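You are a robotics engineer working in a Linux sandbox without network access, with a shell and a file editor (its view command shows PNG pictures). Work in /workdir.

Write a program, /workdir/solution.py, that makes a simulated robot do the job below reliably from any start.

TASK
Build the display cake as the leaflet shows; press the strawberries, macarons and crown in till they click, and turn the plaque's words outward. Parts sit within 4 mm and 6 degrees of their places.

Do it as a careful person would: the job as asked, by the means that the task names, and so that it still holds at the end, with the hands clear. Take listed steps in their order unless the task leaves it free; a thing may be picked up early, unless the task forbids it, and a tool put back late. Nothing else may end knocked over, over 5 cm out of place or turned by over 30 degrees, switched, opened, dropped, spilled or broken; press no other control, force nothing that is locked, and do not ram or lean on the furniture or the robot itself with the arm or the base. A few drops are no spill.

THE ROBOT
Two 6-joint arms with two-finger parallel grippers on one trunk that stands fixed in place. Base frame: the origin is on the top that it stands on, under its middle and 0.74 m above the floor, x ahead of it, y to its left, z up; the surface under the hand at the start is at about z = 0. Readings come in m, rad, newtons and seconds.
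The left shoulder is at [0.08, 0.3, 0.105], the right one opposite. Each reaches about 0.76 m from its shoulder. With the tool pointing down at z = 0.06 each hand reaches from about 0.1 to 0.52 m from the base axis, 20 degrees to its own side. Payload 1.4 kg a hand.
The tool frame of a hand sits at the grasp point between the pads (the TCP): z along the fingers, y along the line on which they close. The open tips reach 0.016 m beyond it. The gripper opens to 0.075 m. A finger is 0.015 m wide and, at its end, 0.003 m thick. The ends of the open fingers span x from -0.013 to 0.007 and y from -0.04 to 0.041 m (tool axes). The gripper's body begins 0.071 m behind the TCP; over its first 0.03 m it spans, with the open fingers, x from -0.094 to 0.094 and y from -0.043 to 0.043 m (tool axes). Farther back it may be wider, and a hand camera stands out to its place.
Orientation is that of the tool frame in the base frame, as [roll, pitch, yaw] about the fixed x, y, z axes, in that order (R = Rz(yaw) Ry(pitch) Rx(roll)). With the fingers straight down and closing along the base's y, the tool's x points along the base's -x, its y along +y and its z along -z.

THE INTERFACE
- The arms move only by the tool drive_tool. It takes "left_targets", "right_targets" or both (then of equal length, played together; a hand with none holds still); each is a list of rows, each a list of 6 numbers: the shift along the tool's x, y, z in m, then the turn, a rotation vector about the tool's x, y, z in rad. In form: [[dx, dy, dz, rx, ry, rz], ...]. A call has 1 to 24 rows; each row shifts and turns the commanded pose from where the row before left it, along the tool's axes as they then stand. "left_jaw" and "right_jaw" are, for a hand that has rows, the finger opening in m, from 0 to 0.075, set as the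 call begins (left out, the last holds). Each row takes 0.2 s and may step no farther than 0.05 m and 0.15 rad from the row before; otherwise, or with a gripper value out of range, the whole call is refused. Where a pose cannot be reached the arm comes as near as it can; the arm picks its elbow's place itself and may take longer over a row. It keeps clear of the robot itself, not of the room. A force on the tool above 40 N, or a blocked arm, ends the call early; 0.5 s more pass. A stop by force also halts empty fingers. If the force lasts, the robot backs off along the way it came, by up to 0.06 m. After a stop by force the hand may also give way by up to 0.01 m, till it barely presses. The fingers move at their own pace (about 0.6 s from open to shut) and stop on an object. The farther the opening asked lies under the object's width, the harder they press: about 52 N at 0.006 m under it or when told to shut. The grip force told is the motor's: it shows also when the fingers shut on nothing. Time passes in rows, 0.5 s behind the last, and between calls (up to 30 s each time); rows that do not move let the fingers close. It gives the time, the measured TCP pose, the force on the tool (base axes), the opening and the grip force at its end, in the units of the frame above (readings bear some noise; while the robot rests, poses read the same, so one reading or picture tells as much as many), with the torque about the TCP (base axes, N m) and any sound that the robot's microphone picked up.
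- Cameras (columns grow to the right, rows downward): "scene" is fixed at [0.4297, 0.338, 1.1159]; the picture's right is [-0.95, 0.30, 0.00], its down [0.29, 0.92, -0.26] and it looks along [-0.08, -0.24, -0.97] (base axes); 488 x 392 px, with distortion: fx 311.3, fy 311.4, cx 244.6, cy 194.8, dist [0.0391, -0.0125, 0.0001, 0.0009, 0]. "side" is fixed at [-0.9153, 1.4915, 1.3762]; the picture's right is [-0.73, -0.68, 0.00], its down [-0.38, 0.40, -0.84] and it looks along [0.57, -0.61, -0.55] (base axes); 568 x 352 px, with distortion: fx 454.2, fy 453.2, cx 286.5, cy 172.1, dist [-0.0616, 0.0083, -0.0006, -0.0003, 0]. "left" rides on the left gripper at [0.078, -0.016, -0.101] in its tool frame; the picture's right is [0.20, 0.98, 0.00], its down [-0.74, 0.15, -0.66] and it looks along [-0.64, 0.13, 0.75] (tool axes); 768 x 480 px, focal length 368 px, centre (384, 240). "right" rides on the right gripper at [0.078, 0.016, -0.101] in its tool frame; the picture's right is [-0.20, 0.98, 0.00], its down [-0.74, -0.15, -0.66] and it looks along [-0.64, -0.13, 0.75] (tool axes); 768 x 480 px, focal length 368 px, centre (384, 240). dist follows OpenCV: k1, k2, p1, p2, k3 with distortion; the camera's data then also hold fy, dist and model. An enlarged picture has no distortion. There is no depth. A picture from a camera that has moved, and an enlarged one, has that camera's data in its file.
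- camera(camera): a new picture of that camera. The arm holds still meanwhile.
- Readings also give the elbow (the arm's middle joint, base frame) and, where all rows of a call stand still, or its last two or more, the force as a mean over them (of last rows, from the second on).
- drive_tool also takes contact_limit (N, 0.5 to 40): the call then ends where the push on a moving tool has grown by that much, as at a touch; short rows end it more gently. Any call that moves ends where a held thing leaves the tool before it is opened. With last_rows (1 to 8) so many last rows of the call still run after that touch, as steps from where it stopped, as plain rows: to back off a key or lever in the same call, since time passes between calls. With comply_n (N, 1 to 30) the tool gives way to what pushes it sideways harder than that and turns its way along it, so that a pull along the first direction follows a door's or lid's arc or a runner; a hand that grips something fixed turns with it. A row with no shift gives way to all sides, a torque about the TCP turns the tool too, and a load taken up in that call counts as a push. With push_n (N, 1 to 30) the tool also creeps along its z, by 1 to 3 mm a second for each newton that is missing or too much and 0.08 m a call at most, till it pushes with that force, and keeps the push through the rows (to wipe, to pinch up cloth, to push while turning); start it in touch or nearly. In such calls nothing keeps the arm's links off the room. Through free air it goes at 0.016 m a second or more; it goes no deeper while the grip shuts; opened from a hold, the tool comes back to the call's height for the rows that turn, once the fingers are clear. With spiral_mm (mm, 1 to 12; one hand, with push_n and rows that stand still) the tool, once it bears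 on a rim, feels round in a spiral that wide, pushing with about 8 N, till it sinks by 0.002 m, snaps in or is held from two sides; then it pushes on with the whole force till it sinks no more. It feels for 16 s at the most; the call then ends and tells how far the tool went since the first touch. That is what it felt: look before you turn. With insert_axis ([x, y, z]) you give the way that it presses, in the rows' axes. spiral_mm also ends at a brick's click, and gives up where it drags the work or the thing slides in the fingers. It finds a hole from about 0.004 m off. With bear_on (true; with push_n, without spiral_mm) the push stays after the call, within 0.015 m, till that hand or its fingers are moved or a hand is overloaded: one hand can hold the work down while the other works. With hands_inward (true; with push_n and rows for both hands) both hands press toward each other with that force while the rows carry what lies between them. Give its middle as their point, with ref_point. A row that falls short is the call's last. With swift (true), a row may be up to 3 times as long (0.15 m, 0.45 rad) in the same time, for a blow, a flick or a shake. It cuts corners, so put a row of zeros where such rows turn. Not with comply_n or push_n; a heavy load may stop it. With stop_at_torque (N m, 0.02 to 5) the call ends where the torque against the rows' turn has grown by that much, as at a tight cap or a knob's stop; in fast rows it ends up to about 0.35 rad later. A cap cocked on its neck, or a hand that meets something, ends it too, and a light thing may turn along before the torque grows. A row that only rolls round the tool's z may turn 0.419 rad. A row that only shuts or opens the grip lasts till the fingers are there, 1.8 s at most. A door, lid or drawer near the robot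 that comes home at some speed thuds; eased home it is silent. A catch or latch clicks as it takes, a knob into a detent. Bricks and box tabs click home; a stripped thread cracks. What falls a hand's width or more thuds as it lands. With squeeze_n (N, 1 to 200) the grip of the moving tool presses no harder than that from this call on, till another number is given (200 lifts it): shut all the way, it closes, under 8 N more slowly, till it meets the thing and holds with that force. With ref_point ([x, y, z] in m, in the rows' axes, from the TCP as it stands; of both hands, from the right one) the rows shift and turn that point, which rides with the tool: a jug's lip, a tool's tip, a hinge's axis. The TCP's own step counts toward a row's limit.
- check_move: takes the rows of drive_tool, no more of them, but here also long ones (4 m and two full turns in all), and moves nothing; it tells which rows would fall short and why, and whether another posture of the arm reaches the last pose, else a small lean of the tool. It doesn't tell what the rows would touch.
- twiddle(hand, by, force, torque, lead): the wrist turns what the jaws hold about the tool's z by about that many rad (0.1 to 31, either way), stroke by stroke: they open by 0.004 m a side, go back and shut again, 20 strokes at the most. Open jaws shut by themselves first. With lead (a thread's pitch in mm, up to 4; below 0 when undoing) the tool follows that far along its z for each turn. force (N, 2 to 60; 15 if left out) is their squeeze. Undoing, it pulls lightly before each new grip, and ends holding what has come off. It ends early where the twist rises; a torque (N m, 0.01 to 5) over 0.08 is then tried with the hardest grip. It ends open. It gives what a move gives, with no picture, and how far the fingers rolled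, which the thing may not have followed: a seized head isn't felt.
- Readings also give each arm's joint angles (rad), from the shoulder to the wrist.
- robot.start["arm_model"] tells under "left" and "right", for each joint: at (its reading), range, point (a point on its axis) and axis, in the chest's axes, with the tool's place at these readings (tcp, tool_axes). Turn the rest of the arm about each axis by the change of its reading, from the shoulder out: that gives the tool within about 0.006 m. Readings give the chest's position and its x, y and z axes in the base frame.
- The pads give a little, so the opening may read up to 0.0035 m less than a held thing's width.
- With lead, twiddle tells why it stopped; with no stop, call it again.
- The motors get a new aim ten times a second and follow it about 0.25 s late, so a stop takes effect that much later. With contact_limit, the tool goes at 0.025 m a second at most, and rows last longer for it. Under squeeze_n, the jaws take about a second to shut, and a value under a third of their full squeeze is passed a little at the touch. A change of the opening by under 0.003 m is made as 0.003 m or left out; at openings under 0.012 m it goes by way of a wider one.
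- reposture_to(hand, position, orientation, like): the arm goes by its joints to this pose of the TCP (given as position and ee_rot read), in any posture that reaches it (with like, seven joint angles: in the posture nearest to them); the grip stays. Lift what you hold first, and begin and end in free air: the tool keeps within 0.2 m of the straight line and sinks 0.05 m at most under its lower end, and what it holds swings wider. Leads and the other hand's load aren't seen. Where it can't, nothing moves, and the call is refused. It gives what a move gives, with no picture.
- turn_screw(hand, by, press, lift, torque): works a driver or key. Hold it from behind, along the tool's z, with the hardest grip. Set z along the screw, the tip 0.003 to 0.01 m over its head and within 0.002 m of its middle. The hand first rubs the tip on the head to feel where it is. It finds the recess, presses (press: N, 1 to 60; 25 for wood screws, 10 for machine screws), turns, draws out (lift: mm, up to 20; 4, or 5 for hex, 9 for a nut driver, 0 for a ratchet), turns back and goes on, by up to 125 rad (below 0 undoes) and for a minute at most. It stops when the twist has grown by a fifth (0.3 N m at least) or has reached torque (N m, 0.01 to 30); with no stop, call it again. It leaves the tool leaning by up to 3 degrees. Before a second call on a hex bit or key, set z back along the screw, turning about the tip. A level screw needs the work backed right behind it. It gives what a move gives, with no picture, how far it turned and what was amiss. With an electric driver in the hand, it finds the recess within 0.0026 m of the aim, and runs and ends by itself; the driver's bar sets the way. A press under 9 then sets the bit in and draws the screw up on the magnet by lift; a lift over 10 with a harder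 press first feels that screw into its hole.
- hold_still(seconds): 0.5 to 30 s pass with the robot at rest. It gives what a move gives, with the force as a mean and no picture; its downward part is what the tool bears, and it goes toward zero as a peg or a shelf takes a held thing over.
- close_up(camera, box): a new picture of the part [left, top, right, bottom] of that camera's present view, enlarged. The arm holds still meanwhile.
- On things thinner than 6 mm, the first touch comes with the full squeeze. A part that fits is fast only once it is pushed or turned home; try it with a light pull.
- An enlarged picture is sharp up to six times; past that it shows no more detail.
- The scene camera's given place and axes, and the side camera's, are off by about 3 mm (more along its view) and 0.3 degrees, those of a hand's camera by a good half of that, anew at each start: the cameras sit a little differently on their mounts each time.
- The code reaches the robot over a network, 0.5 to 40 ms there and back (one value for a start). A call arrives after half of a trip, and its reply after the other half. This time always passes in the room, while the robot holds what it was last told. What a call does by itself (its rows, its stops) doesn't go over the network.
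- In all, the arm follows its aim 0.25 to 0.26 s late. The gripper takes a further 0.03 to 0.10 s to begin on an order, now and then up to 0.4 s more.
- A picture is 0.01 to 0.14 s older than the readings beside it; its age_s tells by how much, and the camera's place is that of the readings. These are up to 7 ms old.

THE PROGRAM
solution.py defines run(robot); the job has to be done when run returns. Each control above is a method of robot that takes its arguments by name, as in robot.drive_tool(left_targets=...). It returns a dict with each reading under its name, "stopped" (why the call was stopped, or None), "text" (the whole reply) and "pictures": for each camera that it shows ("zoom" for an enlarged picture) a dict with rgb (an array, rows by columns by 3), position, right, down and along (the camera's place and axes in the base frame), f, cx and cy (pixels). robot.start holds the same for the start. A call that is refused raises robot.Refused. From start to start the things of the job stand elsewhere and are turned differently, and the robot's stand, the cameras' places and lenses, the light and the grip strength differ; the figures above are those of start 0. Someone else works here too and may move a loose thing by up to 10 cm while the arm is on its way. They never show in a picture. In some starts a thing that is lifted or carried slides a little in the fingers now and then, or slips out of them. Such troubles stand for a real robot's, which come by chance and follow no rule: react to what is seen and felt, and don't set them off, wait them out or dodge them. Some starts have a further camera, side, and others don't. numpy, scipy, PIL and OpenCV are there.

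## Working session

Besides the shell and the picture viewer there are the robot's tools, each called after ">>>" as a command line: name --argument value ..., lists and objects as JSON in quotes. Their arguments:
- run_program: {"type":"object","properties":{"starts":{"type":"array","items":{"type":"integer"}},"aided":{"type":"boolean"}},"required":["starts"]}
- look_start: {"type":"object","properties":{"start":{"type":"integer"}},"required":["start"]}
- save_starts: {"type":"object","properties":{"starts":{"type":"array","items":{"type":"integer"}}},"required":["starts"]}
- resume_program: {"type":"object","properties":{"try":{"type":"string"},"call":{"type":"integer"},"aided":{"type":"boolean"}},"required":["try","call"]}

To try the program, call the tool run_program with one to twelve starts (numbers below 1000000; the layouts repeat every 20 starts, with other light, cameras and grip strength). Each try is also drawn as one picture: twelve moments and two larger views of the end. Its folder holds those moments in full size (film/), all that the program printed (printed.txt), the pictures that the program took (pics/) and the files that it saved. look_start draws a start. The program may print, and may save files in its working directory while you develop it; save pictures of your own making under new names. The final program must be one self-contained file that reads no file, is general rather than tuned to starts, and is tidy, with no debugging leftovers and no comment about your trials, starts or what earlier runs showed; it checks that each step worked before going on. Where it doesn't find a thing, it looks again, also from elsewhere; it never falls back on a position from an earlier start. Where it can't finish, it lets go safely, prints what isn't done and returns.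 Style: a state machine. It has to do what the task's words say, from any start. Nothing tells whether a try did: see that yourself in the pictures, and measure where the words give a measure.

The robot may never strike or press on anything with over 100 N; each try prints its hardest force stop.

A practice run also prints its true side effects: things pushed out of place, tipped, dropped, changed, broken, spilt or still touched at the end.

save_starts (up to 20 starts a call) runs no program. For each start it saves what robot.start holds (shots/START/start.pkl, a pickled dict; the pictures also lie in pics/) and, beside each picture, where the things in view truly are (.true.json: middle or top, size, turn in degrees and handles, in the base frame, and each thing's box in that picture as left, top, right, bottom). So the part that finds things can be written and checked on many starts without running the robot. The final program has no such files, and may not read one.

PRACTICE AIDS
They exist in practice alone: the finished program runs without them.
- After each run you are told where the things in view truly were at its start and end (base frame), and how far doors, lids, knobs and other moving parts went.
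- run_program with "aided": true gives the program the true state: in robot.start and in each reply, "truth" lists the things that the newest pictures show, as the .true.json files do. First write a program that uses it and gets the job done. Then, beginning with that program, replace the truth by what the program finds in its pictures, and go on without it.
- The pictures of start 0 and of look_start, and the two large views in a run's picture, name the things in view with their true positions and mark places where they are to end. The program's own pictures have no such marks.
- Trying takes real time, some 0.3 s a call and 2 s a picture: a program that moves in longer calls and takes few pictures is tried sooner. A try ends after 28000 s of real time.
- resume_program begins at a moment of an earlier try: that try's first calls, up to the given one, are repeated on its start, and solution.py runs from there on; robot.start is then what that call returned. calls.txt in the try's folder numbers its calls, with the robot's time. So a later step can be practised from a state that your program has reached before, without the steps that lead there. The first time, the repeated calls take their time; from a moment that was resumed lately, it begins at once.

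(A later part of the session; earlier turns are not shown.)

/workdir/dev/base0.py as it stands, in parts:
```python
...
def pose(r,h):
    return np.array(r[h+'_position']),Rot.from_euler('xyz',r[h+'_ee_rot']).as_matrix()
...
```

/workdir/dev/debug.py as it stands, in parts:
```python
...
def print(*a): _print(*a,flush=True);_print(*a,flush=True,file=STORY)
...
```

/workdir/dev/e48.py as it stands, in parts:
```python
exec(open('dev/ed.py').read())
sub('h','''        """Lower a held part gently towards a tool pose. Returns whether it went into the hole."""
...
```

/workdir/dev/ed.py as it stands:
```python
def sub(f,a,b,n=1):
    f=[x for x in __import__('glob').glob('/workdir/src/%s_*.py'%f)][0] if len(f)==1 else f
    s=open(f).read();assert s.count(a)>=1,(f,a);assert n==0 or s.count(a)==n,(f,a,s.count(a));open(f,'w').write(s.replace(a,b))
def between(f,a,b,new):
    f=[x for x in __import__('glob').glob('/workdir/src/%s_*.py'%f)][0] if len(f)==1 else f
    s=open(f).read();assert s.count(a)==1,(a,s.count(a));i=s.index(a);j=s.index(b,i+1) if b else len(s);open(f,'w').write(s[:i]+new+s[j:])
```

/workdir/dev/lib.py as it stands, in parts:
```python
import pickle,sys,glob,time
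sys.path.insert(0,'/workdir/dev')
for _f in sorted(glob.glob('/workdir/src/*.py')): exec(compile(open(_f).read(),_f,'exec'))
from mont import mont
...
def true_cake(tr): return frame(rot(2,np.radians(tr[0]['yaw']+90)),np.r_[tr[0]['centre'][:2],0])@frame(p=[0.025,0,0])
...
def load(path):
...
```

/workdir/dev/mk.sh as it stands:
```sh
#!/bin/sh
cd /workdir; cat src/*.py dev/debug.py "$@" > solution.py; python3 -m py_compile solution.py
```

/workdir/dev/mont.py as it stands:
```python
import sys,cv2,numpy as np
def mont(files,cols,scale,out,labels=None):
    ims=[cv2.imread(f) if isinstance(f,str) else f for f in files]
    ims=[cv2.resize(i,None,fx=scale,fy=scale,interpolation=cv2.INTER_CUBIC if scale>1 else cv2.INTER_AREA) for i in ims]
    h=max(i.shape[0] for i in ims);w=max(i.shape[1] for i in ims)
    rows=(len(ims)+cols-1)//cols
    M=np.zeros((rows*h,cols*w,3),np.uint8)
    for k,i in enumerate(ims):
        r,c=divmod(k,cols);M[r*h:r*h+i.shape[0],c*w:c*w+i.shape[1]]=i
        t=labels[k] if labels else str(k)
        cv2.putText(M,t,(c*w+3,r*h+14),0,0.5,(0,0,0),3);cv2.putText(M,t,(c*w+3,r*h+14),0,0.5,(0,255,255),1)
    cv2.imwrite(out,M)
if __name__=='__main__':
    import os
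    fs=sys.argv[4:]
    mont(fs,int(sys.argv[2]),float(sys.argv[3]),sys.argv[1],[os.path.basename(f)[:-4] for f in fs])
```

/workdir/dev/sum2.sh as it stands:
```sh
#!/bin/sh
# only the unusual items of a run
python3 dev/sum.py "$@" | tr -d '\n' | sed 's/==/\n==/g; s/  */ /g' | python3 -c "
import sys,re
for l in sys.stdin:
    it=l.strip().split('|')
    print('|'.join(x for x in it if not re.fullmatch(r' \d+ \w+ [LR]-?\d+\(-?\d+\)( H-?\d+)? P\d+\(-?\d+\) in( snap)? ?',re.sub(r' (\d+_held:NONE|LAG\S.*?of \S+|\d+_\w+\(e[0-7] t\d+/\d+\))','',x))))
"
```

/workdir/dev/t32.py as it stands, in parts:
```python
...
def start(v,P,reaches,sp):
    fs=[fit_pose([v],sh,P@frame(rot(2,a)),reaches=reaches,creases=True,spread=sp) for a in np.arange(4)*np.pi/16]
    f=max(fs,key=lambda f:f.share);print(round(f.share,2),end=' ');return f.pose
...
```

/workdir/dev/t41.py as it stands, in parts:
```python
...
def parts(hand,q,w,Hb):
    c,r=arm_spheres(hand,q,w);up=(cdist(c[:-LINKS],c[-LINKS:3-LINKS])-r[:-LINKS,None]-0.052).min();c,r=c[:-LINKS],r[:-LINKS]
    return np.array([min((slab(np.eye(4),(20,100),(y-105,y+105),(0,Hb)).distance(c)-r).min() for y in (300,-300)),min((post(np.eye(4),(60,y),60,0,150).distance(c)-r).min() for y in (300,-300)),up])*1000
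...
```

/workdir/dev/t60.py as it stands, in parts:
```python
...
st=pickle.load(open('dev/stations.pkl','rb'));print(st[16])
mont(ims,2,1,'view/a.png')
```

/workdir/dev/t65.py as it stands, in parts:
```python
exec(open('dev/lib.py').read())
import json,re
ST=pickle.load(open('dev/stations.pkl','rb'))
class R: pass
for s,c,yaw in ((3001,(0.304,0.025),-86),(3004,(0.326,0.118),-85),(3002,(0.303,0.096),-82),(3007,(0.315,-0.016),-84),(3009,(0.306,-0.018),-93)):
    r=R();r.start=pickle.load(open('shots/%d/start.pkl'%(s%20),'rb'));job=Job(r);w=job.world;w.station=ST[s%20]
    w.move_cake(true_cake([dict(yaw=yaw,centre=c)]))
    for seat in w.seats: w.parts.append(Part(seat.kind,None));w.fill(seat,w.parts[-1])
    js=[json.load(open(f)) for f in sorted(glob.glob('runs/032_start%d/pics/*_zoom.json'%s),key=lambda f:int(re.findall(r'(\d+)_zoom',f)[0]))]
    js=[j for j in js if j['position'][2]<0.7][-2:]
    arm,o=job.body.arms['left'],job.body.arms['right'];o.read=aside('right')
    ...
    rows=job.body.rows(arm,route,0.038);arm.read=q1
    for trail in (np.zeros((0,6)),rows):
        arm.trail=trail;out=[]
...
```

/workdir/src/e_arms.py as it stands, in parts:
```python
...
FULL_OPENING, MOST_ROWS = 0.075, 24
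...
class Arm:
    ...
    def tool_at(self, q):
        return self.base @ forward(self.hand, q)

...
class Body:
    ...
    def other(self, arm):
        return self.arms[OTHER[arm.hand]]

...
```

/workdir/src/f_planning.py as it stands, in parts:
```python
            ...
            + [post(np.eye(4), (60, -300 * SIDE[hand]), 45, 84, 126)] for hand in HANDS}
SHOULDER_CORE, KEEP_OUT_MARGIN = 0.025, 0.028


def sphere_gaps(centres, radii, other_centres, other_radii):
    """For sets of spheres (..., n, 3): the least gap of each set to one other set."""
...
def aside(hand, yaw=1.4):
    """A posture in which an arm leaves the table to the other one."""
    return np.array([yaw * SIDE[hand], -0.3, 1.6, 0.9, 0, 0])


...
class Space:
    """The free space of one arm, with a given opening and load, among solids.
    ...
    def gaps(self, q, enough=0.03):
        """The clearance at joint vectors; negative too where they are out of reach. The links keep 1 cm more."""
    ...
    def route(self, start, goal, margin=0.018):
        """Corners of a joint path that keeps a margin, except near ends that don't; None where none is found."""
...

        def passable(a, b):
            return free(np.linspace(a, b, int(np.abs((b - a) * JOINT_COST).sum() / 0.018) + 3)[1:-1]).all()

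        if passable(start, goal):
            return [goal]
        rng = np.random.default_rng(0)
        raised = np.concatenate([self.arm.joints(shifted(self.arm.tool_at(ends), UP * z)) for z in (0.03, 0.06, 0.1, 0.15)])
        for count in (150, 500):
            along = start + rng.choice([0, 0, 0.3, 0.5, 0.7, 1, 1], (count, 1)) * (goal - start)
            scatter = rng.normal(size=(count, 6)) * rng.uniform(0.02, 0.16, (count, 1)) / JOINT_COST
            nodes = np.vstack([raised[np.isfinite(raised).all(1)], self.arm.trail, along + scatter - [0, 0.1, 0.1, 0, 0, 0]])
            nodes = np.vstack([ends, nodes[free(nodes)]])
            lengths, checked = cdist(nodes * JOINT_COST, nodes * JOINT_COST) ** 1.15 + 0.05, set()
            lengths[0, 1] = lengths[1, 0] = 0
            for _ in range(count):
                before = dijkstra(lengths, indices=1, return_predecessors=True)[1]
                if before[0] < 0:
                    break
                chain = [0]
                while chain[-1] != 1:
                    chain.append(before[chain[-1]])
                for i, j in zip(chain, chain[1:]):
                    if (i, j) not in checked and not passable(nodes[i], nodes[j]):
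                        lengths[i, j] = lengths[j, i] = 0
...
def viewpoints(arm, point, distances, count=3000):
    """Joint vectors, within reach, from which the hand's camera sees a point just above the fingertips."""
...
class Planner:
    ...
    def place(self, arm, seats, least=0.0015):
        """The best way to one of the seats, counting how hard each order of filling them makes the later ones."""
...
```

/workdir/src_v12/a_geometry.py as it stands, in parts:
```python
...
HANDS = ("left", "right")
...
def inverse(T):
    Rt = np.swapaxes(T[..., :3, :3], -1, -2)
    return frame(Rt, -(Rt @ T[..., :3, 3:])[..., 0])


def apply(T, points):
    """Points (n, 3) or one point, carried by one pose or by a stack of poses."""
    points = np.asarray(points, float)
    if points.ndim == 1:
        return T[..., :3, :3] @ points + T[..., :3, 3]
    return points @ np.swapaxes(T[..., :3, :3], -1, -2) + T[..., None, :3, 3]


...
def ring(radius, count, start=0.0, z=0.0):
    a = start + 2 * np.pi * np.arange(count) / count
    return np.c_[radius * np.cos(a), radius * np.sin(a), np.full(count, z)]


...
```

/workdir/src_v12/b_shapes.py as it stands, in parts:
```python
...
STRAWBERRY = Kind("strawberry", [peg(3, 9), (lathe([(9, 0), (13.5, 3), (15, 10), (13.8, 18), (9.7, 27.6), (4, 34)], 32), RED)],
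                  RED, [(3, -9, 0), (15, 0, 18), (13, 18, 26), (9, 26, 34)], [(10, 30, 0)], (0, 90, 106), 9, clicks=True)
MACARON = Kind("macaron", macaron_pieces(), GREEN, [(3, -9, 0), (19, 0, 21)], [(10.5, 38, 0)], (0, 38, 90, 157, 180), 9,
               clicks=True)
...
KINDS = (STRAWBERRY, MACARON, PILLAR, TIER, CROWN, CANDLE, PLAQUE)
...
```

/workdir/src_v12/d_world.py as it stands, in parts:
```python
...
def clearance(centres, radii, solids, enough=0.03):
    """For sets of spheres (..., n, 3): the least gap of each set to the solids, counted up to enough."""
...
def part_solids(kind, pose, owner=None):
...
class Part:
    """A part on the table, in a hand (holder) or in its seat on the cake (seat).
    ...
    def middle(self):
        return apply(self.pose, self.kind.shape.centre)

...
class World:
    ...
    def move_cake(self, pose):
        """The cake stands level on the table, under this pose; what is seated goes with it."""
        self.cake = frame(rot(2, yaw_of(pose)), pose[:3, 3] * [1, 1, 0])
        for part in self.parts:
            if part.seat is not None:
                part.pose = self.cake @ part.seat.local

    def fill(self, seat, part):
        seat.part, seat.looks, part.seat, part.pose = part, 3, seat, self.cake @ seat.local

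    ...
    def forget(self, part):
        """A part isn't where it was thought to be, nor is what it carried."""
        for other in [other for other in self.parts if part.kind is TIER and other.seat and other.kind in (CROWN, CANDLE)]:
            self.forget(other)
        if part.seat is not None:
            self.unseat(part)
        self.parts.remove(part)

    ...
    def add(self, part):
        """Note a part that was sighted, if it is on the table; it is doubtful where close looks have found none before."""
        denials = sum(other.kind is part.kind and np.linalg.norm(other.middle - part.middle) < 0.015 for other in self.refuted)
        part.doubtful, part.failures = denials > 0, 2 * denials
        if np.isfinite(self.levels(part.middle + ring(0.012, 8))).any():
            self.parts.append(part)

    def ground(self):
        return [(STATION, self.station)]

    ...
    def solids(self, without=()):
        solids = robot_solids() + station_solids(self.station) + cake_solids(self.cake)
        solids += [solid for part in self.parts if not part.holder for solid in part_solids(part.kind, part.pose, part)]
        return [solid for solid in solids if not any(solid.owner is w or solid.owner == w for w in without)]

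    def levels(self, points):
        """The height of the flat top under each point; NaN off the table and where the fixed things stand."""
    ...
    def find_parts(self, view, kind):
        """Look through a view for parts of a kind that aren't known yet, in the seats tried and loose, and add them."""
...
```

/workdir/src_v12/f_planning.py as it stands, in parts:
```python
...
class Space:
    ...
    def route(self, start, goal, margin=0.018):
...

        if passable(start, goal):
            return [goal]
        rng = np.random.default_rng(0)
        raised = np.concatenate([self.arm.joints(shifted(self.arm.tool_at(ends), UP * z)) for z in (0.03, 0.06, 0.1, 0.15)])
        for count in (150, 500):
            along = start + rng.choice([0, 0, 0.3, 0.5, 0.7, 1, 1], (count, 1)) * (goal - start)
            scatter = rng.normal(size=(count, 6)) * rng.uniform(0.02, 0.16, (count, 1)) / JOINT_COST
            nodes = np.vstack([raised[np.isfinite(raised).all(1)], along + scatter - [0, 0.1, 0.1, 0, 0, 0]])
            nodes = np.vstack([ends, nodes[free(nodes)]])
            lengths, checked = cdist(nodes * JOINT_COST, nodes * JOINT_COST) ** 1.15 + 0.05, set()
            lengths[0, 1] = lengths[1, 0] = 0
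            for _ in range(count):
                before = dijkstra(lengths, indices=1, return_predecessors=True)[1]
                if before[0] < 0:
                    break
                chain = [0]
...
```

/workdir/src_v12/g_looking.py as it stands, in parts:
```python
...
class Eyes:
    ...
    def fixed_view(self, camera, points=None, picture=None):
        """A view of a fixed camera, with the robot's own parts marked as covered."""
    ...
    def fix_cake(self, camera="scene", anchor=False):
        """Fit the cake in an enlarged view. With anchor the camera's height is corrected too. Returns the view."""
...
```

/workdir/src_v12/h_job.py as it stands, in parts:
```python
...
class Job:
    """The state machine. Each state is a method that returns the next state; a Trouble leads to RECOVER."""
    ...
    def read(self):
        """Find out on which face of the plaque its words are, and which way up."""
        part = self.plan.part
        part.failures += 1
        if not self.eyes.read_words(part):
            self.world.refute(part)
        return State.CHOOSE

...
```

```bash
cd /workdir && python3 - <<'EOF'
s=open('dev/t65.py').read()
s=s[:s.index("    for trail in")]+'''    G=aside('left');print('  q0',q0.round(2),'gaps',sp.gaps(q0).round(3),sp.gaps(G).round(3),(sp.gaps(rows)*1000).round(),'tool',arm.tool_at(q0)[:3,3].round(2),arm.tool_at(q1)[:3,3].round(2))
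    print('  direct',(sp.gaps(np.linspace(q1,G,30))*1000).round().astype(int))
    print('  from q0',bool(sp.route(q0,G,0.012)))
'''
open('dev/t66.py','w').write(s)
EOF
OMP_NUM_THREADS=1 timeout 550 python3 dev/t66.py
```

```text
3001 [-1.22  0.18  1.7   1.3   0.29 -1.26] gap 0.03 there 1 0.0
  q0 [-1.12  0.16  1.78  1.08 -0.07  0.33] gaps -0.006 0.03 [-5. -4.  1.  7.  7.  5.  4.  5.  7. 11. 16. 21. 28. 30. 30. 30.] tool [0.19 0.03 0.09] [0.17 0.02 0.1 ]
  direct [ 30  15 -10 -20 -24 -26 -21  -5  21  30  30  30  30  30  30  30  30  30  30  30  30  30  30  30  30  30  30  30  30  30]
  from q0 False
3004 [-1.19  0.13  1.89  1.23  0.45 -0.42] gap 0.019 there 1 0.0
  q0 [-1.    0.23  1.78  1.35  0.09  0.46] gaps -0.007 0.03 [-6. -4. -2.  0.  4.  8. 12. 16. 18. 19.] tool [0.22 0.12 0.09] [0.2  0.1  0.09]
  direct [ 19  11 -14 -18 -22 -18 -26 -32 -30 -13   6  28  30  30  30  30  30  30  30  30  30  30  30  30  30  30  30  30  30  30]
  from q0 False
3002 [-1.19 -0.06  1.93  1.24  0.28 -1.18] gap 0.03 there 1 0.0
  q0 [-1.12 -0.13  2.08  1.06  0.31 -1.23] gaps 0.023 0.03 [30. 30.] tool [0.18 0.08 0.09] [0.16 0.07 0.11]
  direct [ 30  30  21   2 -15 -21 -25 -25 -19  -4  21  30  30  30  30  30  30  30  30  30  30  30  30  30  30  30  30  30  30  30]
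  from q0 False
3007 [-1.39  0.96  0.69  1.93  0.47 -0.65] gap -1.0 there 1 0.0
  q0 [-1.19  0.16  1.77  0.82 -0.09  0.34] gaps 0.007 0.03 [    7.     8.    11.    13.    16.    17.    19.    21. -1000. -1000. -1000. -1000. -1000. -1000.] tool [ 0.2  -0.04  0.1 ] [ 0.18 -0.04  0.1 ]
  direct [-1000 -1000 -1000 -1000 -1000 -1000 -1000 -1000 -1000 -1000 -1000 -1000    30    30    30    30    30    30    30    30    30    30    30    30    30    30    30    30    30    30]
  from q0 False
3009 [-1.36  0.86  0.88  1.74  0.39 -0.63] gap -1.0 there 2 0.3
  q0 [-1.2   0.31  1.61  1.11 -0.06  0.53] gaps -0.005 0.03 [   -2.     8.    18.    24.    23.    21.    20.    20.    21.    22.    22.    22.    22. -1000. -1000. -1000. -1000. -1000.] tool [ 0.2  -0.01  0.09] [ 0.17 -0.04  0.08]
  direct [-1000 -1000 -1000 -1000 -1000 -1000 -1000 -1000    16    30    30    30    30    30    30    30    30    30    30    30    30    30    30    30    30    30    30    30    30    30]
  from q0 False
```

```bash
cd /workdir && cp src_v12/*.py src/ && cat > dev/e49.py <<'EOF'
exec(open('dev/ed.py').read())
sub('f','''        for count in (150, 500):
''','''        reared = (ends[:, None] - REARING).reshape(-1, 6)
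        for count, helpers in ((150, raised), (0, reared), (40, reared), (500, raised)):
''')
sub('f','''            nodes = np.vstack([raised[np.isfinite(raised).all(1)], along''','''            nodes = np.vstack([helpers[np.isfinite(helpers).all(1)], along''')
sub('f','''            for _ in range(count):
''','''            for _ in range(max(count, 150)):
''')
sub('f','''SHOULDER_CORE, KEEP_OUT_MARGIN = 0.025, 0.028
''','''SHOULDER_CORE, KEEP_OUT_MARGIN = 0.025, 0.028
# Turns of the shoulder and the elbow that lift a hand out of a narrow place.
REARING = np.array(list(itertools.product([0], (0, 0.3, 0.6, 0.9), (0, 0.3, 0.6), [0], [0], [0])))[1:]
''')
EOF
python3 dev/e49.py
cat > dev/t67.py <<'EOF'
exec(open('dev/lib.py').read().replace('/workdir/src/','/workdir/'+__import__('sys').argv[1]+'/'))
ST=pickle.load(open('dev/stations.pkl','rb'))
class R: pass
for s,c,yaw in ((3001,(0.304,0.025),-86),(3004,(0.326,0.118),-85),(3002,(0.253,0.096),-82),(3007,(0.315,-0.016),-84),(3008,(0.328,-0.108),-96)):
    r=R();r.start=pickle.load(open('shots/%d/start.pkl'%(s%20),'rb'));job=Job(r);w=job.world;w.station=ST[s%20]
    w.move_cake(true_cake([dict(yaw=yaw,centre=c)]))
    for seat in w.seats: w.parts.append(Part(seat.kind,None));w.fill(seat,w.parts[-1])
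    arm,o=job.body.arms['left'],job.body.arms['right'];o.read=aside('right');p=w.parts[-1]
    q=viewpoints(arm,p.middle,(0.16,0.28));sp=Space(arm,w.solids(),FULL_OPENING,None,o);q=q[sp.gaps(q,0.05)>0.03]
    q=q[np.argsort(arm.tool_at(q)[:,2,3])][:6];out=[]
    for q1 in q:
        for m in(0.03,0.012):
            t=time.time();route=sp.route(q1,aside('left'),m);out.append('%s/%.0f'%(len(route) if route else '-',time.time()-t))
    print(sys.argv[1],s,*out,flush=True)
EOF
export OMP_NUM_THREADS=1 OPENBLAS_NUM_THREADS=1; (timeout 550 python3 dev/t67.py src_v12 > /tmp/a.txt &  timeout 550 python3 dev/t67.py src > /tmp/b.txt; wait); cat /tmp/a.txt /tmp/b.txt
```

```text
src_v12 3001 2/0 1/0 3/0 3/0 4/4 3/0 3/0 1/0 3/0 3/0 4/1 3/0
src_v12 3004 3/0 1/0 3/0 1/0 -/6 -/5 3/0 1/0 3/0 3/0 3/0 3/0
src_v12 3002 4/1 3/0 4/0 3/0 4/0 3/0 -/5 4/1 -/5 3/0 4/0 3/0
src_v12 3007 -/6 -/5 2/0 2/0 3/0 1/0 -/5 4/0 3/0 3/0 3/0 3/0
src_v12 3008 4/0 4/0 3/0 3/0 4/0 3/0 3/0 1/0 3/0 1/0 4/0 3/0
src 3001 2/0 1/0 3/0 3/0 3/1 3/0 3/0 1/0 3/0 3/0 4/1 3/0
src 3004 3/0 1/0 3/0 1/0 2/1 2/1 3/0 1/0 3/0 3/0 3/0 3/0
src 3002 4/0 3/0 4/0 3/0 4/0 3/0 2/1 4/1 2/1 3/0 4/0 3/0
src 3007 2/1 2/1 2/0 2/0 3/0 1/0 3/1 4/0 3/0 3/0 3/0 3/0
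src 3008 4/0 4/0 3/0 3/0 4/0 3/0 3/0 1/0 3/0 1/0 4/0 3/0
```

```bash
cd /workdir; cat > dev/before.py <<'EOF'
# last hand picture before each scene survey of an undebugged run: before.py RUN START [indices]
import sys,glob,json,re,cv2,numpy as np
fs=sorted(glob.glob('runs/%03d_start%s/pics/*_zoom.json'%(int(sys.argv[1]),sys.argv[2])),key=lambda f:int(re.findall(r'(\d+)_zoom',f)[0]))
z=[json.load(open(f))['position'][2]>0.6 for f in fs]
sel=[f for f,a,b in zip(fs,z,z[1:]) if b and not a];print([f.split('/')[-1][:-10] for f in sel])
if sys.argv[3:]: sel=[sel[int(i)] for i in sys.argv[3:]]
ims=[cv2.putText(cv2.resize(cv2.imread(f[:-4]+'png'),(384,240),interpolation=cv2.INTER_AREA),f.split('/')[-1][:-10],(5,22),0,0.7,(255,0,0),2) for f in sel]
while len(ims)%4: ims.append(ims[0]*0)
cv2.imwrite('view/a.png',np.vstack([np.hstack(ims[i:i+4]) for i in range(0,len(ims),4)]))
EOF
python3 dev/before.py 32 3003
```

```text
['349', '521', '530', '543', '598', '679', '790', '812', '817', '843', '898', '1075', '1148', '1213']
```

View /workdir/view/a.png

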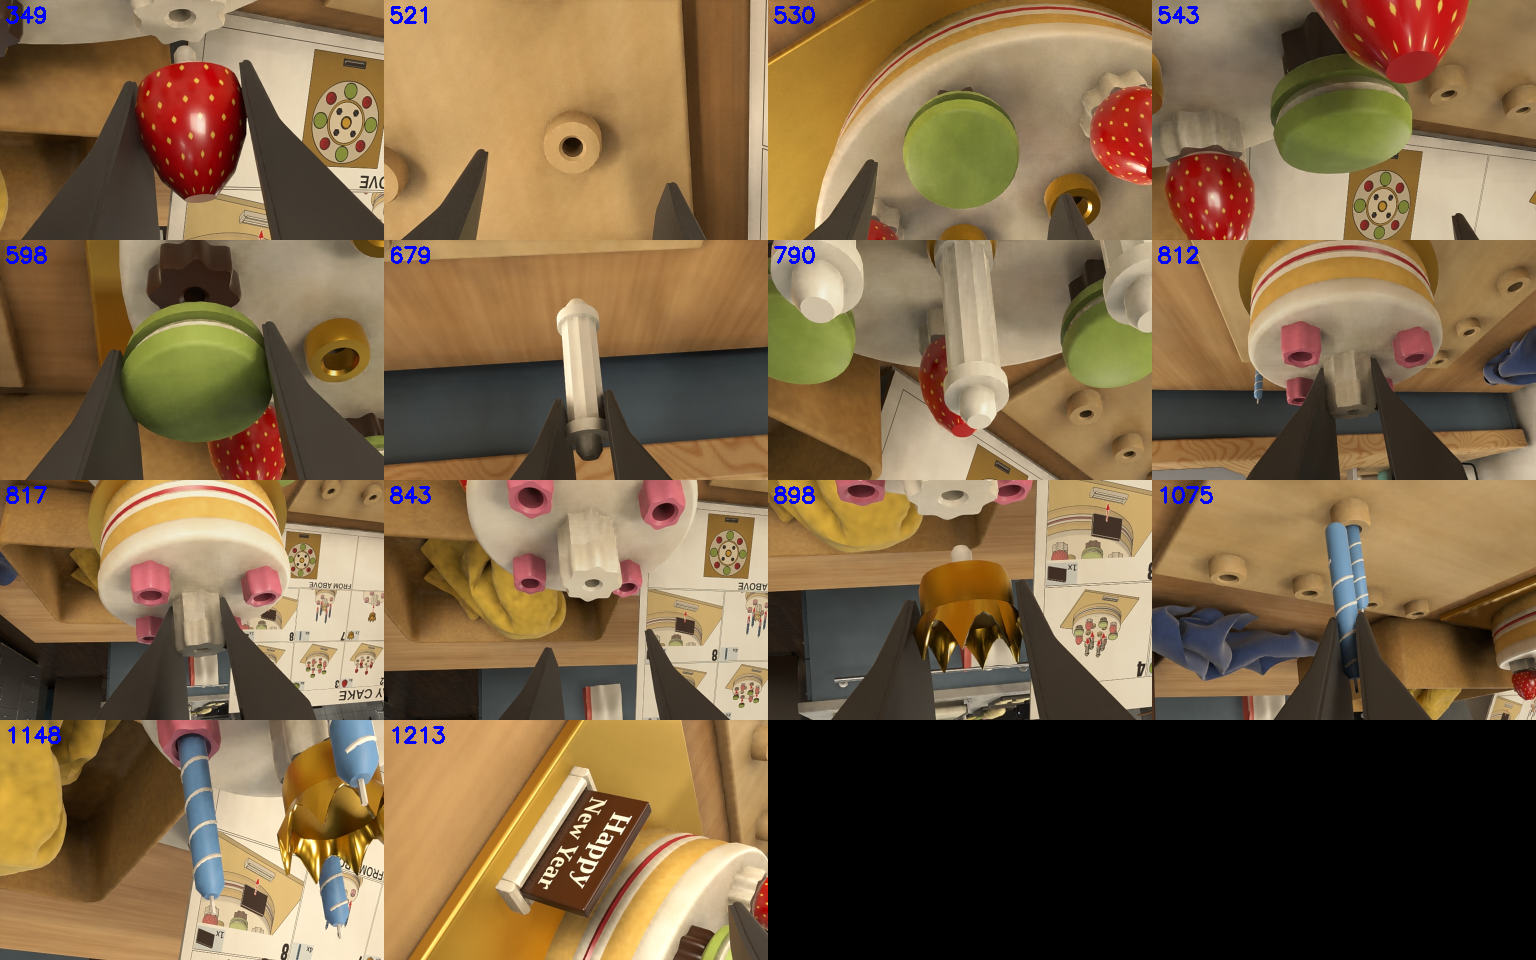

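```bash
cd /workdir && ls runs/032_start3003/pics/*.png | sed 's/.*\///' | sort -n | awk -F_ '$1>=500 && $1<=570 || $1<20' | tr '\n' ' '; python3 - <<'EOF'
import cv2,glob,re,json,numpy as np
fs=sorted(glob.glob('runs/032_start3003/pics/*_zoom.png'),key=lambda f:int(re.findall(r'(\d+)_zoom',f)[0]))
fs=[f for f in fs if 521<int(re.findall(r'(\d+)_zoom',f)[0])<560 and json.load(open(f[:-3]+'json'))['position'][2]>0.6][:9]
ims=[cv2.putText(cv2.resize(cv2.imread(f),(480,330),interpolation=cv2.INTER_AREA),f.split('/')[-1][:-9],(5,22),0,0.7,(255,0,0),2) for f in fs]
while len(ims)%3: ims.append(ims[0]*0)
cv2.imwrite('view/a.png',np.vstack([np.hstack(ims[i:i+3]) for i in range(0,len(ims),3)]))
EOF
```

```text
000_left.png 000_right.png 000_scene.png 000_side.png 006_scene.png 007_zoom.png 008_zoom.png 009_zoom.png 016_left.png 521_zoom.png 525_zoom.png 526_zoom.png 527_zoom.png 530_zoom.png 533_zoom.png 534_zoom.png 535_zoom.png 543_zoom.png 548_zoom.png 549_zoom.png 550_zoom.png 555_zoom.png 558_zoom.png 567_zoom.png 
```

View /workdir/view/a.png

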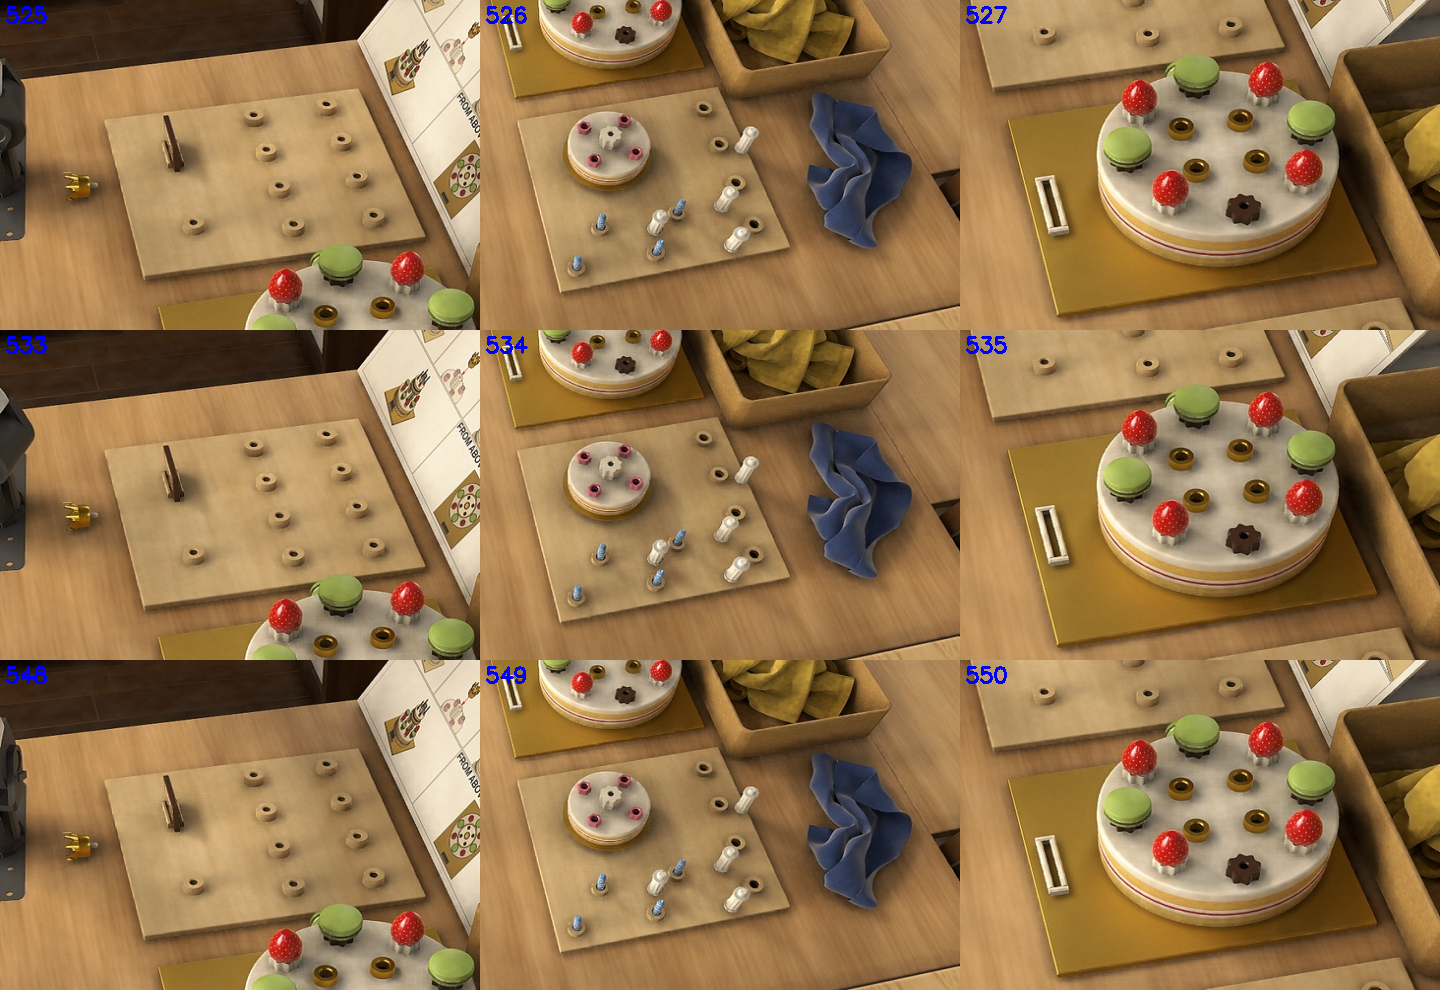

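```bash
cd /workdir && cat > dev/t68.py <<'EOF'
exec(open('dev/lib.py').read())
import json
P='runs/032_start3003/pics/'
def pic(n):
    j=json.load(open(P+n+'.json'));j['rgb']=cv2.imread(P+n+'.png')[...,::-1].copy();return j
class R: pass
r=R();r.start=pickle.load(open('shots/3/start.pkl','rb'));r.start['pictures']['scene']=pic('000_scene');job=Job(r);w=job.world;e=job.eyes
w.station=pickle.load(open('dev/stations.pkl','rb'))[3];w.move_cake(true_cake([dict(yaw=-83,centre=(0.368,-0.019))]))
for h in HANDS: job.body.arms[h].read=aside(h,1.9)
job.body.picture=lambda *a: pic('007_zoom');e.fix_cake(anchor=True)
for seat in w.seats[:8]:
    if seat.kind is STRAWBERRY or seat.local[1,3]>-0.05: w.parts.append(Part(seat.kind,None));w.fill(seat,w.parts[-1])
for n in(525,527,533,535,548,550):
    v=e.fixed_view('scene',picture=pic('%d_zoom'%n));w.find_parts(v,MACARON)
    for p in [p for p in w.parts if p.loose]:
        S=[s for o in w.parts if o.seat and o.kind is p.kind for s in part_solids(o.kind,o.pose)]
        g=clearance(apply(p.pose,p.kind.shape.points)[:,None],np.zeros(1),S)
        print(n,apply(inverse(w.cake),p.middle).round(3),'tilt',np.degrees(np.arccos(p.pose[2,2])).round(),'inside',(g<-0.002).mean().round(2),'middle gap',clearance(p.middle[None],np.zeros(1),S).round(4));w.forget(p)
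print({k.name:(k.drums[:,0].max(),k.shape.radius) for k in KINDS})
EOF
python3 dev/t68.py
```

```text
525 [0.001 0.083 0.08 ] tilt 33.0 inside 0.16 middle gap -0.0023
527 [0.002 0.083 0.08 ] tilt 35.0 inside 0.13 middle gap -0.0023
533 [-0.     0.083  0.08 ] tilt 34.0 inside 0.17 middle gap -0.0023
535 [0.004 0.083 0.08 ] tilt 33.0 inside 0.15 middle gap -0.0024
548 [0.002 0.083 0.08 ] tilt 35.0 inside 0.14 middle gap -0.0023
550 [0.002 0.083 0.08 ] tilt 35.0 inside 0.14 middle gap -0.0023
{'strawberry': (np.float64(0.015), np.float64(0.021870105245083787)), 'macaron': (np.float64(0.019), np.float64(0.02165739930089912)), 'pillar': (np.float64(0.009), np.float64(0.03565037576607363)), 'tier': (np.float64(0.056), np.float64(0.06429122657906601)), 'crown': (np.float64(0.0155), np.float64(0.022839658491317246)), 'candle': (np.float64(0.004), np.float64(0.031126916529484103)), 'plaque': (np.float64(0.028), np.float64(0.03408489401479782))}
```

```bash
cd /workdir && cat > dev/e50.py <<'EOF'
exec(open('dev/ed.py').read())
between('d','''    def add(self, part):''','''    def ground(self):''','''    def add(self, part):
        """Note a sighted part, unless it would be off the table or inside a seated one.

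        It is doubtful where close looks have found none before.
        """
        denials = sum(other.kind is part.kind and np.linalg.norm(other.middle - part.middle) < 0.015 for other in self.refuted)
        part.doubtful, part.failures = denials > 0, 2 * denials
        seated = [other.pose for other in self.parts if other.kind is part.kind and other.seat]
        gap = clearance(part.middle[None], 0.002, [solid for pose in seated for solid in part_solids(part.kind, pose)])
        if gap > 0 and np.isfinite(self.levels(part.middle + ring(0.012, 8))).any():
            self.parts.append(part)

''')
EOF
python3 dev/e50.py; awk 'length>130{print FILENAME": "FNR}' src/*.py; python3 dev/t68.py | cut -c1-100; dev/mk.sh
```

```text
{'strawberry': (np.float64(0.015), np.float64(0.021870105245083787)), 'macaron': (np.float64(0.019),
```

>>> run_program --starts '[3003,3002]' --aided true

```text
start 3003: the program ran to its end; ended at 1065 s after 1154 calls; force stops 0; side effects: none; picture: runs/033_start3003/film.png
truly, at the start (base frame, m): display cake middle [0.368, -0.019, 0.039], turned -83.0 degrees; cake pillar middle [0.53, -0.272, 0.046], turned 62.0 degrees; cake pillar middle [0.484, -0.413, 0.046], turned 9.0 degrees; cake pillar middle [0.485, -0.357, 0.046], turned 79.0 degrees; cake pillar middle [0.399, -0.382, 0.046], turned 124.0 degrees; upper tier middle [0.357, -0.267, 0.051], turned -83.0 degrees; model candle middle [0.429, -0.362, 0.039], turned -83.0 degrees; model candle middle [0.395, -0.413, 0.039], turned -83.0 degrees; model candle middle [0.335, -0.373, 0.039], turned -83.0 degrees; model candle middle [0.301, -0.425, 0.039], turned -83.0 degrees; greeting plaque middle [0.248, 0.312, 0.03], turned -83.0 degrees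; model strawberry middle [0.25, 0.237, 0.024], turned -52.0 degrees; model macaron middle [0.405, 0.429, 0.013], turned -30.0 degrees; model strawberry middle [0.308, 0.358, 0.024], turned 38.0 degrees; model macaron middle [0.424, 0.315, 0.027], turned -83.0 degrees; model strawberry middle [0.153, 0.148, 0.013], turned 163.0 degrees
truly, at the end (base frame, m): display cake middle [0.368, -0.019, 0.039], turned -83.0 degrees; cake pillar middle [0.416, 0.012, 0.104], turned 108.0 degrees; cake pillar middle [0.371, -0.044, 0.104], turned 106.0 degrees; cake pillar middle [0.365, 0.007, 0.104], turned 88.0 degrees; cake pillar middle [0.422, -0.038, 0.104], turned -142.0 degrees; upper tier middle [0.393, -0.017, 0.172], turned 6.0 degrees; model candle middle [0.415, 0.011, 0.213], turned -43.0 degrees; model candle middle [0.421, -0.039, 0.213], turned -32.0 degrees; model candle middle [0.365, 0.006, 0.213], turned -42.0 degrees; model candle middle [0.37, -0.045, 0.213], turned -40.0 degrees; greeting plaque middle [0.253, -0.033, 0.028], turned -83.0 degrees; model strawberry middle [0.454, -0.063, 0.091], turned -58.0 degrees; model macaron middle [0.317, -0.025, 0.084], turned 126.0 degrees; model strawberry middle [0.442, 0.045, 0.091], turned 122.0 degrees; model macaron middle [0.385, 0.061, 0.084], turned -23.0 degrees; model strawberry middle [0.346, -0.076, 0.091], turned -26.0 degrees
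pick: the macaron isn't where it was
The cake is built.

start 3002: the program ran to its end; ended at 1018 s after 1127 calls; force stops 0; side effects: none; picture: runs/033_start3002/film.png
truly, at the start (base frame, m): display cake middle [0.303, 0.096, 0.039], turned -82.0 degrees; cake pillar middle [0.396, -0.213, 0.046], turned 99.0 degrees; cake pillar middle [0.398, -0.155, 0.046], turned -10.0 degrees; cake pillar middle [0.283, -0.291, 0.046], turned -34.0 degrees; cake pillar middle [0.45, -0.335, 0.036], turned 12.0 degrees; upper tier middle [0.277, -0.118, 0.051], turned -84.0 degrees; model candle middle [0.358, -0.249, 0.039], turned -90.0 degrees; model candle middle [0.318, -0.296, 0.039], turned -90.0 degrees; model candle middle [0.263, -0.25, 0.039], turned -90.0 degrees; model candle middle [0.223, -0.297, 0.039], turned -90.0 degrees; greeting plaque middle [0.253, 0.438, 0.03], turned -90.0 degrees; model strawberry middle [0.204, 0.508, 0.023], turned 112.0 degrees; model macaron middle [0.459, 0.495, 0.023], turned -23.0 degrees; model strawberry middle [0.302, 0.536, 0.013], turned -23.0 degrees; model macaron middle [0.428, 0.422, 0.027], turned -90.0 degrees; model strawberry middle [0.299, 0.474, 0.023], turned 31.0 degrees
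truly, at the end (base frame, m): display cake middle [0.303, 0.097, 0.039], turned -82.0 degrees; cake pillar middle [0.359, 0.078, 0.104], turned 91.0 degrees; cake pillar middle [0.307, 0.072, 0.104], turned -52.0 degrees; cake pillar middle [0.3, 0.122, 0.104], turned 87.0 degrees; cake pillar middle [0.351, 0.13, 0.104], turned 118.0 degrees; upper tier middle [0.33, 0.1, 0.172], turned -82.0 degrees; model candle middle [0.351, 0.129, 0.213], turned -79.0 degrees; model candle middle [0.359, 0.079, 0.213], turned -49.0 degrees; model candle middle [0.308, 0.072, 0.213], turned -83.0 degrees; model candle middle [0.299, 0.124, 0.213], turned -45.0 degrees; greeting plaque middle [0.188, 0.08, 0.028], turned -82.0 degrees; model strawberry middle [0.375, 0.162, 0.091], turned 106.0 degrees; model macaron middle [0.405, 0.111, 0.084], turned -109.0 degrees; model strawberry middle [0.391, 0.054, 0.091], turned -146.0 degrees; model macaron middle [0.318, 0.176, 0.084], turned -170.0 degrees; model strawberry middle [0.268, 0.146, 0.091], turned 120.0 degrees
The cake is built.
```

```bash
cd /workdir && dev/sum2.sh 33 | cut -c1-900; grep -B3 -A14 "isn't where" runs/033_start3003/story.txt | cut -c1-170
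```

```text
== runs/033_start3002survey {} | 249 st107 L140(-13) SET_DOWN@268 | 319 st107 L140(-25) SET_DOWN@333 | 462 ma3 L20(-1) P4(-2) MISS MISS MISS 061_held:NONE in snap | 879 ca0 R50(-4) P17(-4) 139_seat(sh0.57 n102) in | 970 pl0 L20(-8) P18(-1) in DONE@1018 !! The cake is built.
== runs/033_start3003survey {'macaron': 1} | 534 ma40 L30(-2) 062_look:NONE !! pick: the macaron isn't where it was resurvey {'macaron': 1} SEARCH@543 resurvey {'behind': True} {'macaron': 1} SEARCH@543 resurvey ('side',) {'macaron': 1} SEARCH@543 | 795 cr89 L-100(-22) SET_DOWN@811 | 1006 pl0 L20(-5) P18(-1) in DONE@1065 !! The cake is built.
[ 531]    bear -0N 1.2, 7N -0.8, 11N -2.7, 14N -4.9, 18N -6.1*, 0N -0.8
[ 534] PICK left macaron tilt 40 at [436. 258.  23.] merit -2.9 angle 30 w 38 tool tilt 10 cpu 0.2
[ 538] d062_look_macaron NONE q-0.95 sh0.12 moved [ 0.3 -0.1 -0.1] turned 1 TRUE err [ 47.9 197.8 -60.8] tilt 41/0
pick: the macaron isn't where it was
[ 538] REVIEW
[ 543] resurvey  {'macaron': 1} cake [396.1 -17.2] tilts ca0 ca0 ca0 ca0 pl0 cr89 pi1 pi2 pi1 pi1
[ 543] SEARCH
[ 543] resurvey {'behind': True} {'macaron': 1} cake [396.1 -17.2] tilts ca0 ca0 ca0 ca0 pl0 cr89 pi1 pi2 pi1 pi1
[ 543] SEARCH
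[ 543] resurvey ('side',) {'macaron': 1} cake [396.1 -17.2] tilts ca0 ca0 ca0 ca0 pl0 cr89 pi1 pi2 pi1 pi1
[ 543] SEARCH
[ 559] PICK left macaron tilt 88 at [390. 122.  19.] merit -7.3 angle -110 w 38 tool tilt 22 cpu 0.5
[ 565] d072_look_macaron q0.78 sh0.67 moved [-1.   0.9 -0.3] turned 1 TRUE err [  0.   62.9 -65.6] tilt 90/0
[ 570]    take w 35.8 F [-2.5  0.6  0.2] shift [ 1.2 -0.3  0.2] sag [ 0.4  0.3 -0.  -1.3  2.2  1.9] lead [ 2.8  9.8 -6.  -9.1 -4.8  2.7]
[ 571] d073_held_macaron w35.8 q0.58 sh0.76 moved [0.  0.  0.1] angle -110->-110 side -0.0 TRUE err [ -1.9  63.9 -21.1] tilt 90/0
[ 571] HAND_OVER right  merit -4.6 angle 20 w 38 tool tilt 98 cpu 0.7
[ 582] d074_offered_macaron w35.8 q0.63 sh0.90 moved [ 2.8  1.7 -1.6] angle 20->20 side -0.8 TRUE err [ -0.7 -44.7 167.5] tilt 83/0
[ 588]    take w 36.5 F [-2.8 -0.3 -0.1] shift [ 0.8 -0.5 -0.5] sag [-3.9 -4.3 -1.4 -2.9 -0.5 -2. ] lead [ 5.8  7.9 -8.5  3.5 -8.3  5.7]
```

```bash
cd /workdir && grep -E "survey|PICK left macaron|PICK right macaron" runs/033_start3003/story.txt | head -9 | cut -c1-150; python3 - <<'EOF'
exec(open('dev/lib.py').read())
for f in sorted(glob.glob('runs/033_start3003/d0*_scene_left.pkl'))[:4]:
    d=load(f);print(f[-19:],[apply(T,MACARON.shape.centre).round(3).tolist() for n,T in d['items'] if n=='macaron'],[t['centre'] for t in d['truth'] if 'macaron' in t['name']])
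EOF
grep -A22 "PICK left macaron tilt 3 " runs/033_start3002/story.txt | cut -c1-150 | head -30
```

```text
[  11] survey {'macaron': 1} cake [396.1 -17.3] tilts ca0 ca0 ca0 ca0 pl0 st107 st108 st108 st109 ma40 ma37 ma37 cr89 pi1 pi2 pi1 pi1
[ 131] resurvey {'behind': True} {} cake [396.1 -17.2] tilts ca0 ca0 ca0 ca0 pl0 st107 st108 st108 st109 ma40 ma37 ma37 cr89 pi1 pi2 pi1 pi1 ma38
[ 424] resurvey  {} cake [396.1 -17.2] tilts ca0 ca0 ca0 ca0 pl0 ma40 ma37 ma37 cr89 pi1 pi2 pi1 pi1 ma38
[ 424] PICK left macaron tilt 37 at [426. 322.  23.] merit -1.6 angle 30 w 38 tool tilt 7 cpu 0.8
[ 461] PICK left macaron tilt 37 at [407. 429.  13.] merit -1.7 angle 30 w 38 tool tilt 7 cpu 0.6
[ 497] PICK left macaron tilt 38 at [434. 257.  25.] merit -4.5 angle 30 w 38 tool tilt 9 cpu 0.4
[ 534] PICK left macaron tilt 40 at [436. 258.  23.] merit -2.9 angle 30 w 38 tool tilt 10 cpu 0.2
[ 543] resurvey  {'macaron': 1} cake [396.1 -17.2] tilts ca0 ca0 ca0 ca0 pl0 cr89 pi1 pi2 pi1 pi1
[ 543] resurvey {'behind': True} {'macaron': 1} cake [396.1 -17.2] tilts ca0 ca0 ca0 ca0 pl0 cr89 pi1 pi2 pi1 pi1
d002_scene_left.pkl [[0.436, 0.258, 0.023], [0.426, 0.322, 0.023], [0.407, 0.429, 0.013]] [[0.405, 0.429, 0.013], [0.424, 0.315, 0.027]]
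d004_scene_left.pkl [[0.436, 0.258, 0.023], [0.426, 0.322, 0.023], [0.407, 0.429, 0.013], [0.434, 0.257, 0.025]] [[0.405, 0.429, 0.013], [0.424, 0.315, 0.027]]
d039_scene_left.pkl [[0.436, 0.258, 0.023], [0.426, 0.322, 0.023], [0.407, 0.429, 0.013], [0.434, 0.257, 0.025]] [[0.405, 0.429, 0.013], [0.424, 0.315, 0.027]]
d063_scene_left.pkl [[0.387, 0.059, 0.084], [0.32, -0.026, 0.084], [0.473, -0.008, 0.084]] [[0.317, -0.025, 0.084], [0.385, 0.061, 0.084]]
[ 462] PICK left macaron tilt 3 at [466. 499.  25.] merit -1.5 angle 20 w 38 tool tilt 23 cpu 0.7
[ 467] d050_look_macaron q0.86 sh0.78 moved [-5.8 -2.7 -1.9] turned 41 TRUE err [-1.5 -0.9  0.1] tilt 38/38
[ 473]    take w 36.1 F [-0.8 -0.7  0. ] shift [ 0.4 -0.1  0. ] sag [ 0.3 -0.4 -5.6  0.1 -2.3  1.1] lead [ -0.5  10.6   5.5 -10.3  -6.8   1. ]
[ 474] d051_held_macaron w36.1 q0.81 sh0.80 moved [ 0.9  0.1 -1.2] angle 50->50 side 0.2 TRUE err [-2.6 -0.4  1. ] tilt 38/38
[ 474] PLACE left seat 4 merit -2.3 angle 50 w 38 tool tilt 50 cpu 0.6
[ 479] d052_seat sh 0.98 n 83 [ 0.7  0.7  0.1 -1.4  0.7 -0.6]
[ 479] d053_held_macaron w36.1 q0.32 sh0.80 moved [-0.4 -0.6 -0.3] angle 50->49 side -0.1 TRUE err [-1.5  1.8 -0.1] tilt 1/0
[ 481] d054_seat sh 0.91 n 85 [ 1.2  1.1 -0.2 -1.3 -0.7  0.5]
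[ 481] d055_held_macaron w36.1 q0.04 sh0.74 moved [ 0.5  0.3 -0.9] angle 49->50 side -0.1 TRUE err [-1.8  2.4  0.2] tilt 0/1
[ 489]    bear 10N 8.1, 10N 7.1, 7N 8.3
[ 489]    lower False [ -0.5  -0.3   8.3 -19.8  12.9  10.5]
[ 490] d056_seat sh 0.95 n 84 [ 0.4 -0.6 -0.1 -0.9 -0.2 -3.9]
[ 490] d057_held_macaron w36.1 q0.06 sh0.76 moved [ 0.4 -0.  -0.3] angle 50->50 side -0.0 TRUE err [-3.   0.9  0.3] tilt 0/0
[ 499]    bear 4N 8.6, 10N 7.7, 4N 8.5
[ 499]    lower False [  6.9  -3.8   8.5 -22.4 -28.3  -8.5]
[ 500] d058_seat sh 0.90 n 84 [ 1.   0.5  0.3 -0.5 -0.2 -0.4]
[ 500] d059_held_macaron w36.1 q0.02 sh0.73 moved [ 0.1  0.4 -0.1] angle 50->50 side 0.0 TRUE err [-2.2  1.9  0.2] tilt 1/1
[ 508]    bear 8N 7.8, 11N 6.8, 6N 7.8
[ 508]    lower False [ -1.5   0.1   7.8 -11.2   9.9   6.4]
[ 510] d060_seat sh 0.93 n 88 [ 1.4  0.9  0.1 -0.5 -1.8 -1.7]
[ 510] d061_held_macaron w36.1 NONE q-0.04 sh0.72 moved [ 0.4  0.1 -0.2] angle 50->50 side 0.1 TRUE err [-1.2  3.4  0.6] tilt 1/1
[ 518]    bear 8N 8.1, 7N 0.7, 2N 1.3
[ 518]    lower True [ -0.8  -0.1   1.3 -32.4 -18.5 -16.5]
```

```bash
cd /workdir && cat > dev/e51.py <<'EOF'
exec(open('dev/ed.py').read())
sub('d','unless it would be off the table or inside a seated one.','unless it would be off the table or inside a known one.')
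sub('d','''        seated = [other.pose for other in self.parts if other.kind is part.kind and other.seat]
        gap = clearance(part.middle[None], 0.002, [solid for pose in seated for''','''        known = [other.pose for other in self.parts if other.kind is part.kind and not (other.holder or other.doubtful)]
        gap = clearance(part.middle[None], 0.002, [solid for pose in known for''')
EOF
python3 dev/e51.py; awk 'length>130{print FILENAME": "FNR}' src/*.py; python3 dev/t68.py | cut -c1-60; cat src/*.py > solution.py && python3 -m py_compile solution.py; cp -r src src_v13; cp solution.py solution_v13.py; grep -c "" solution.py; grep -n "DEV\|pickle\|open(\|truth" solution.py
```

```text
{'strawberry': (np.float64(0.015), np.float64(0.021870105245
2822
```

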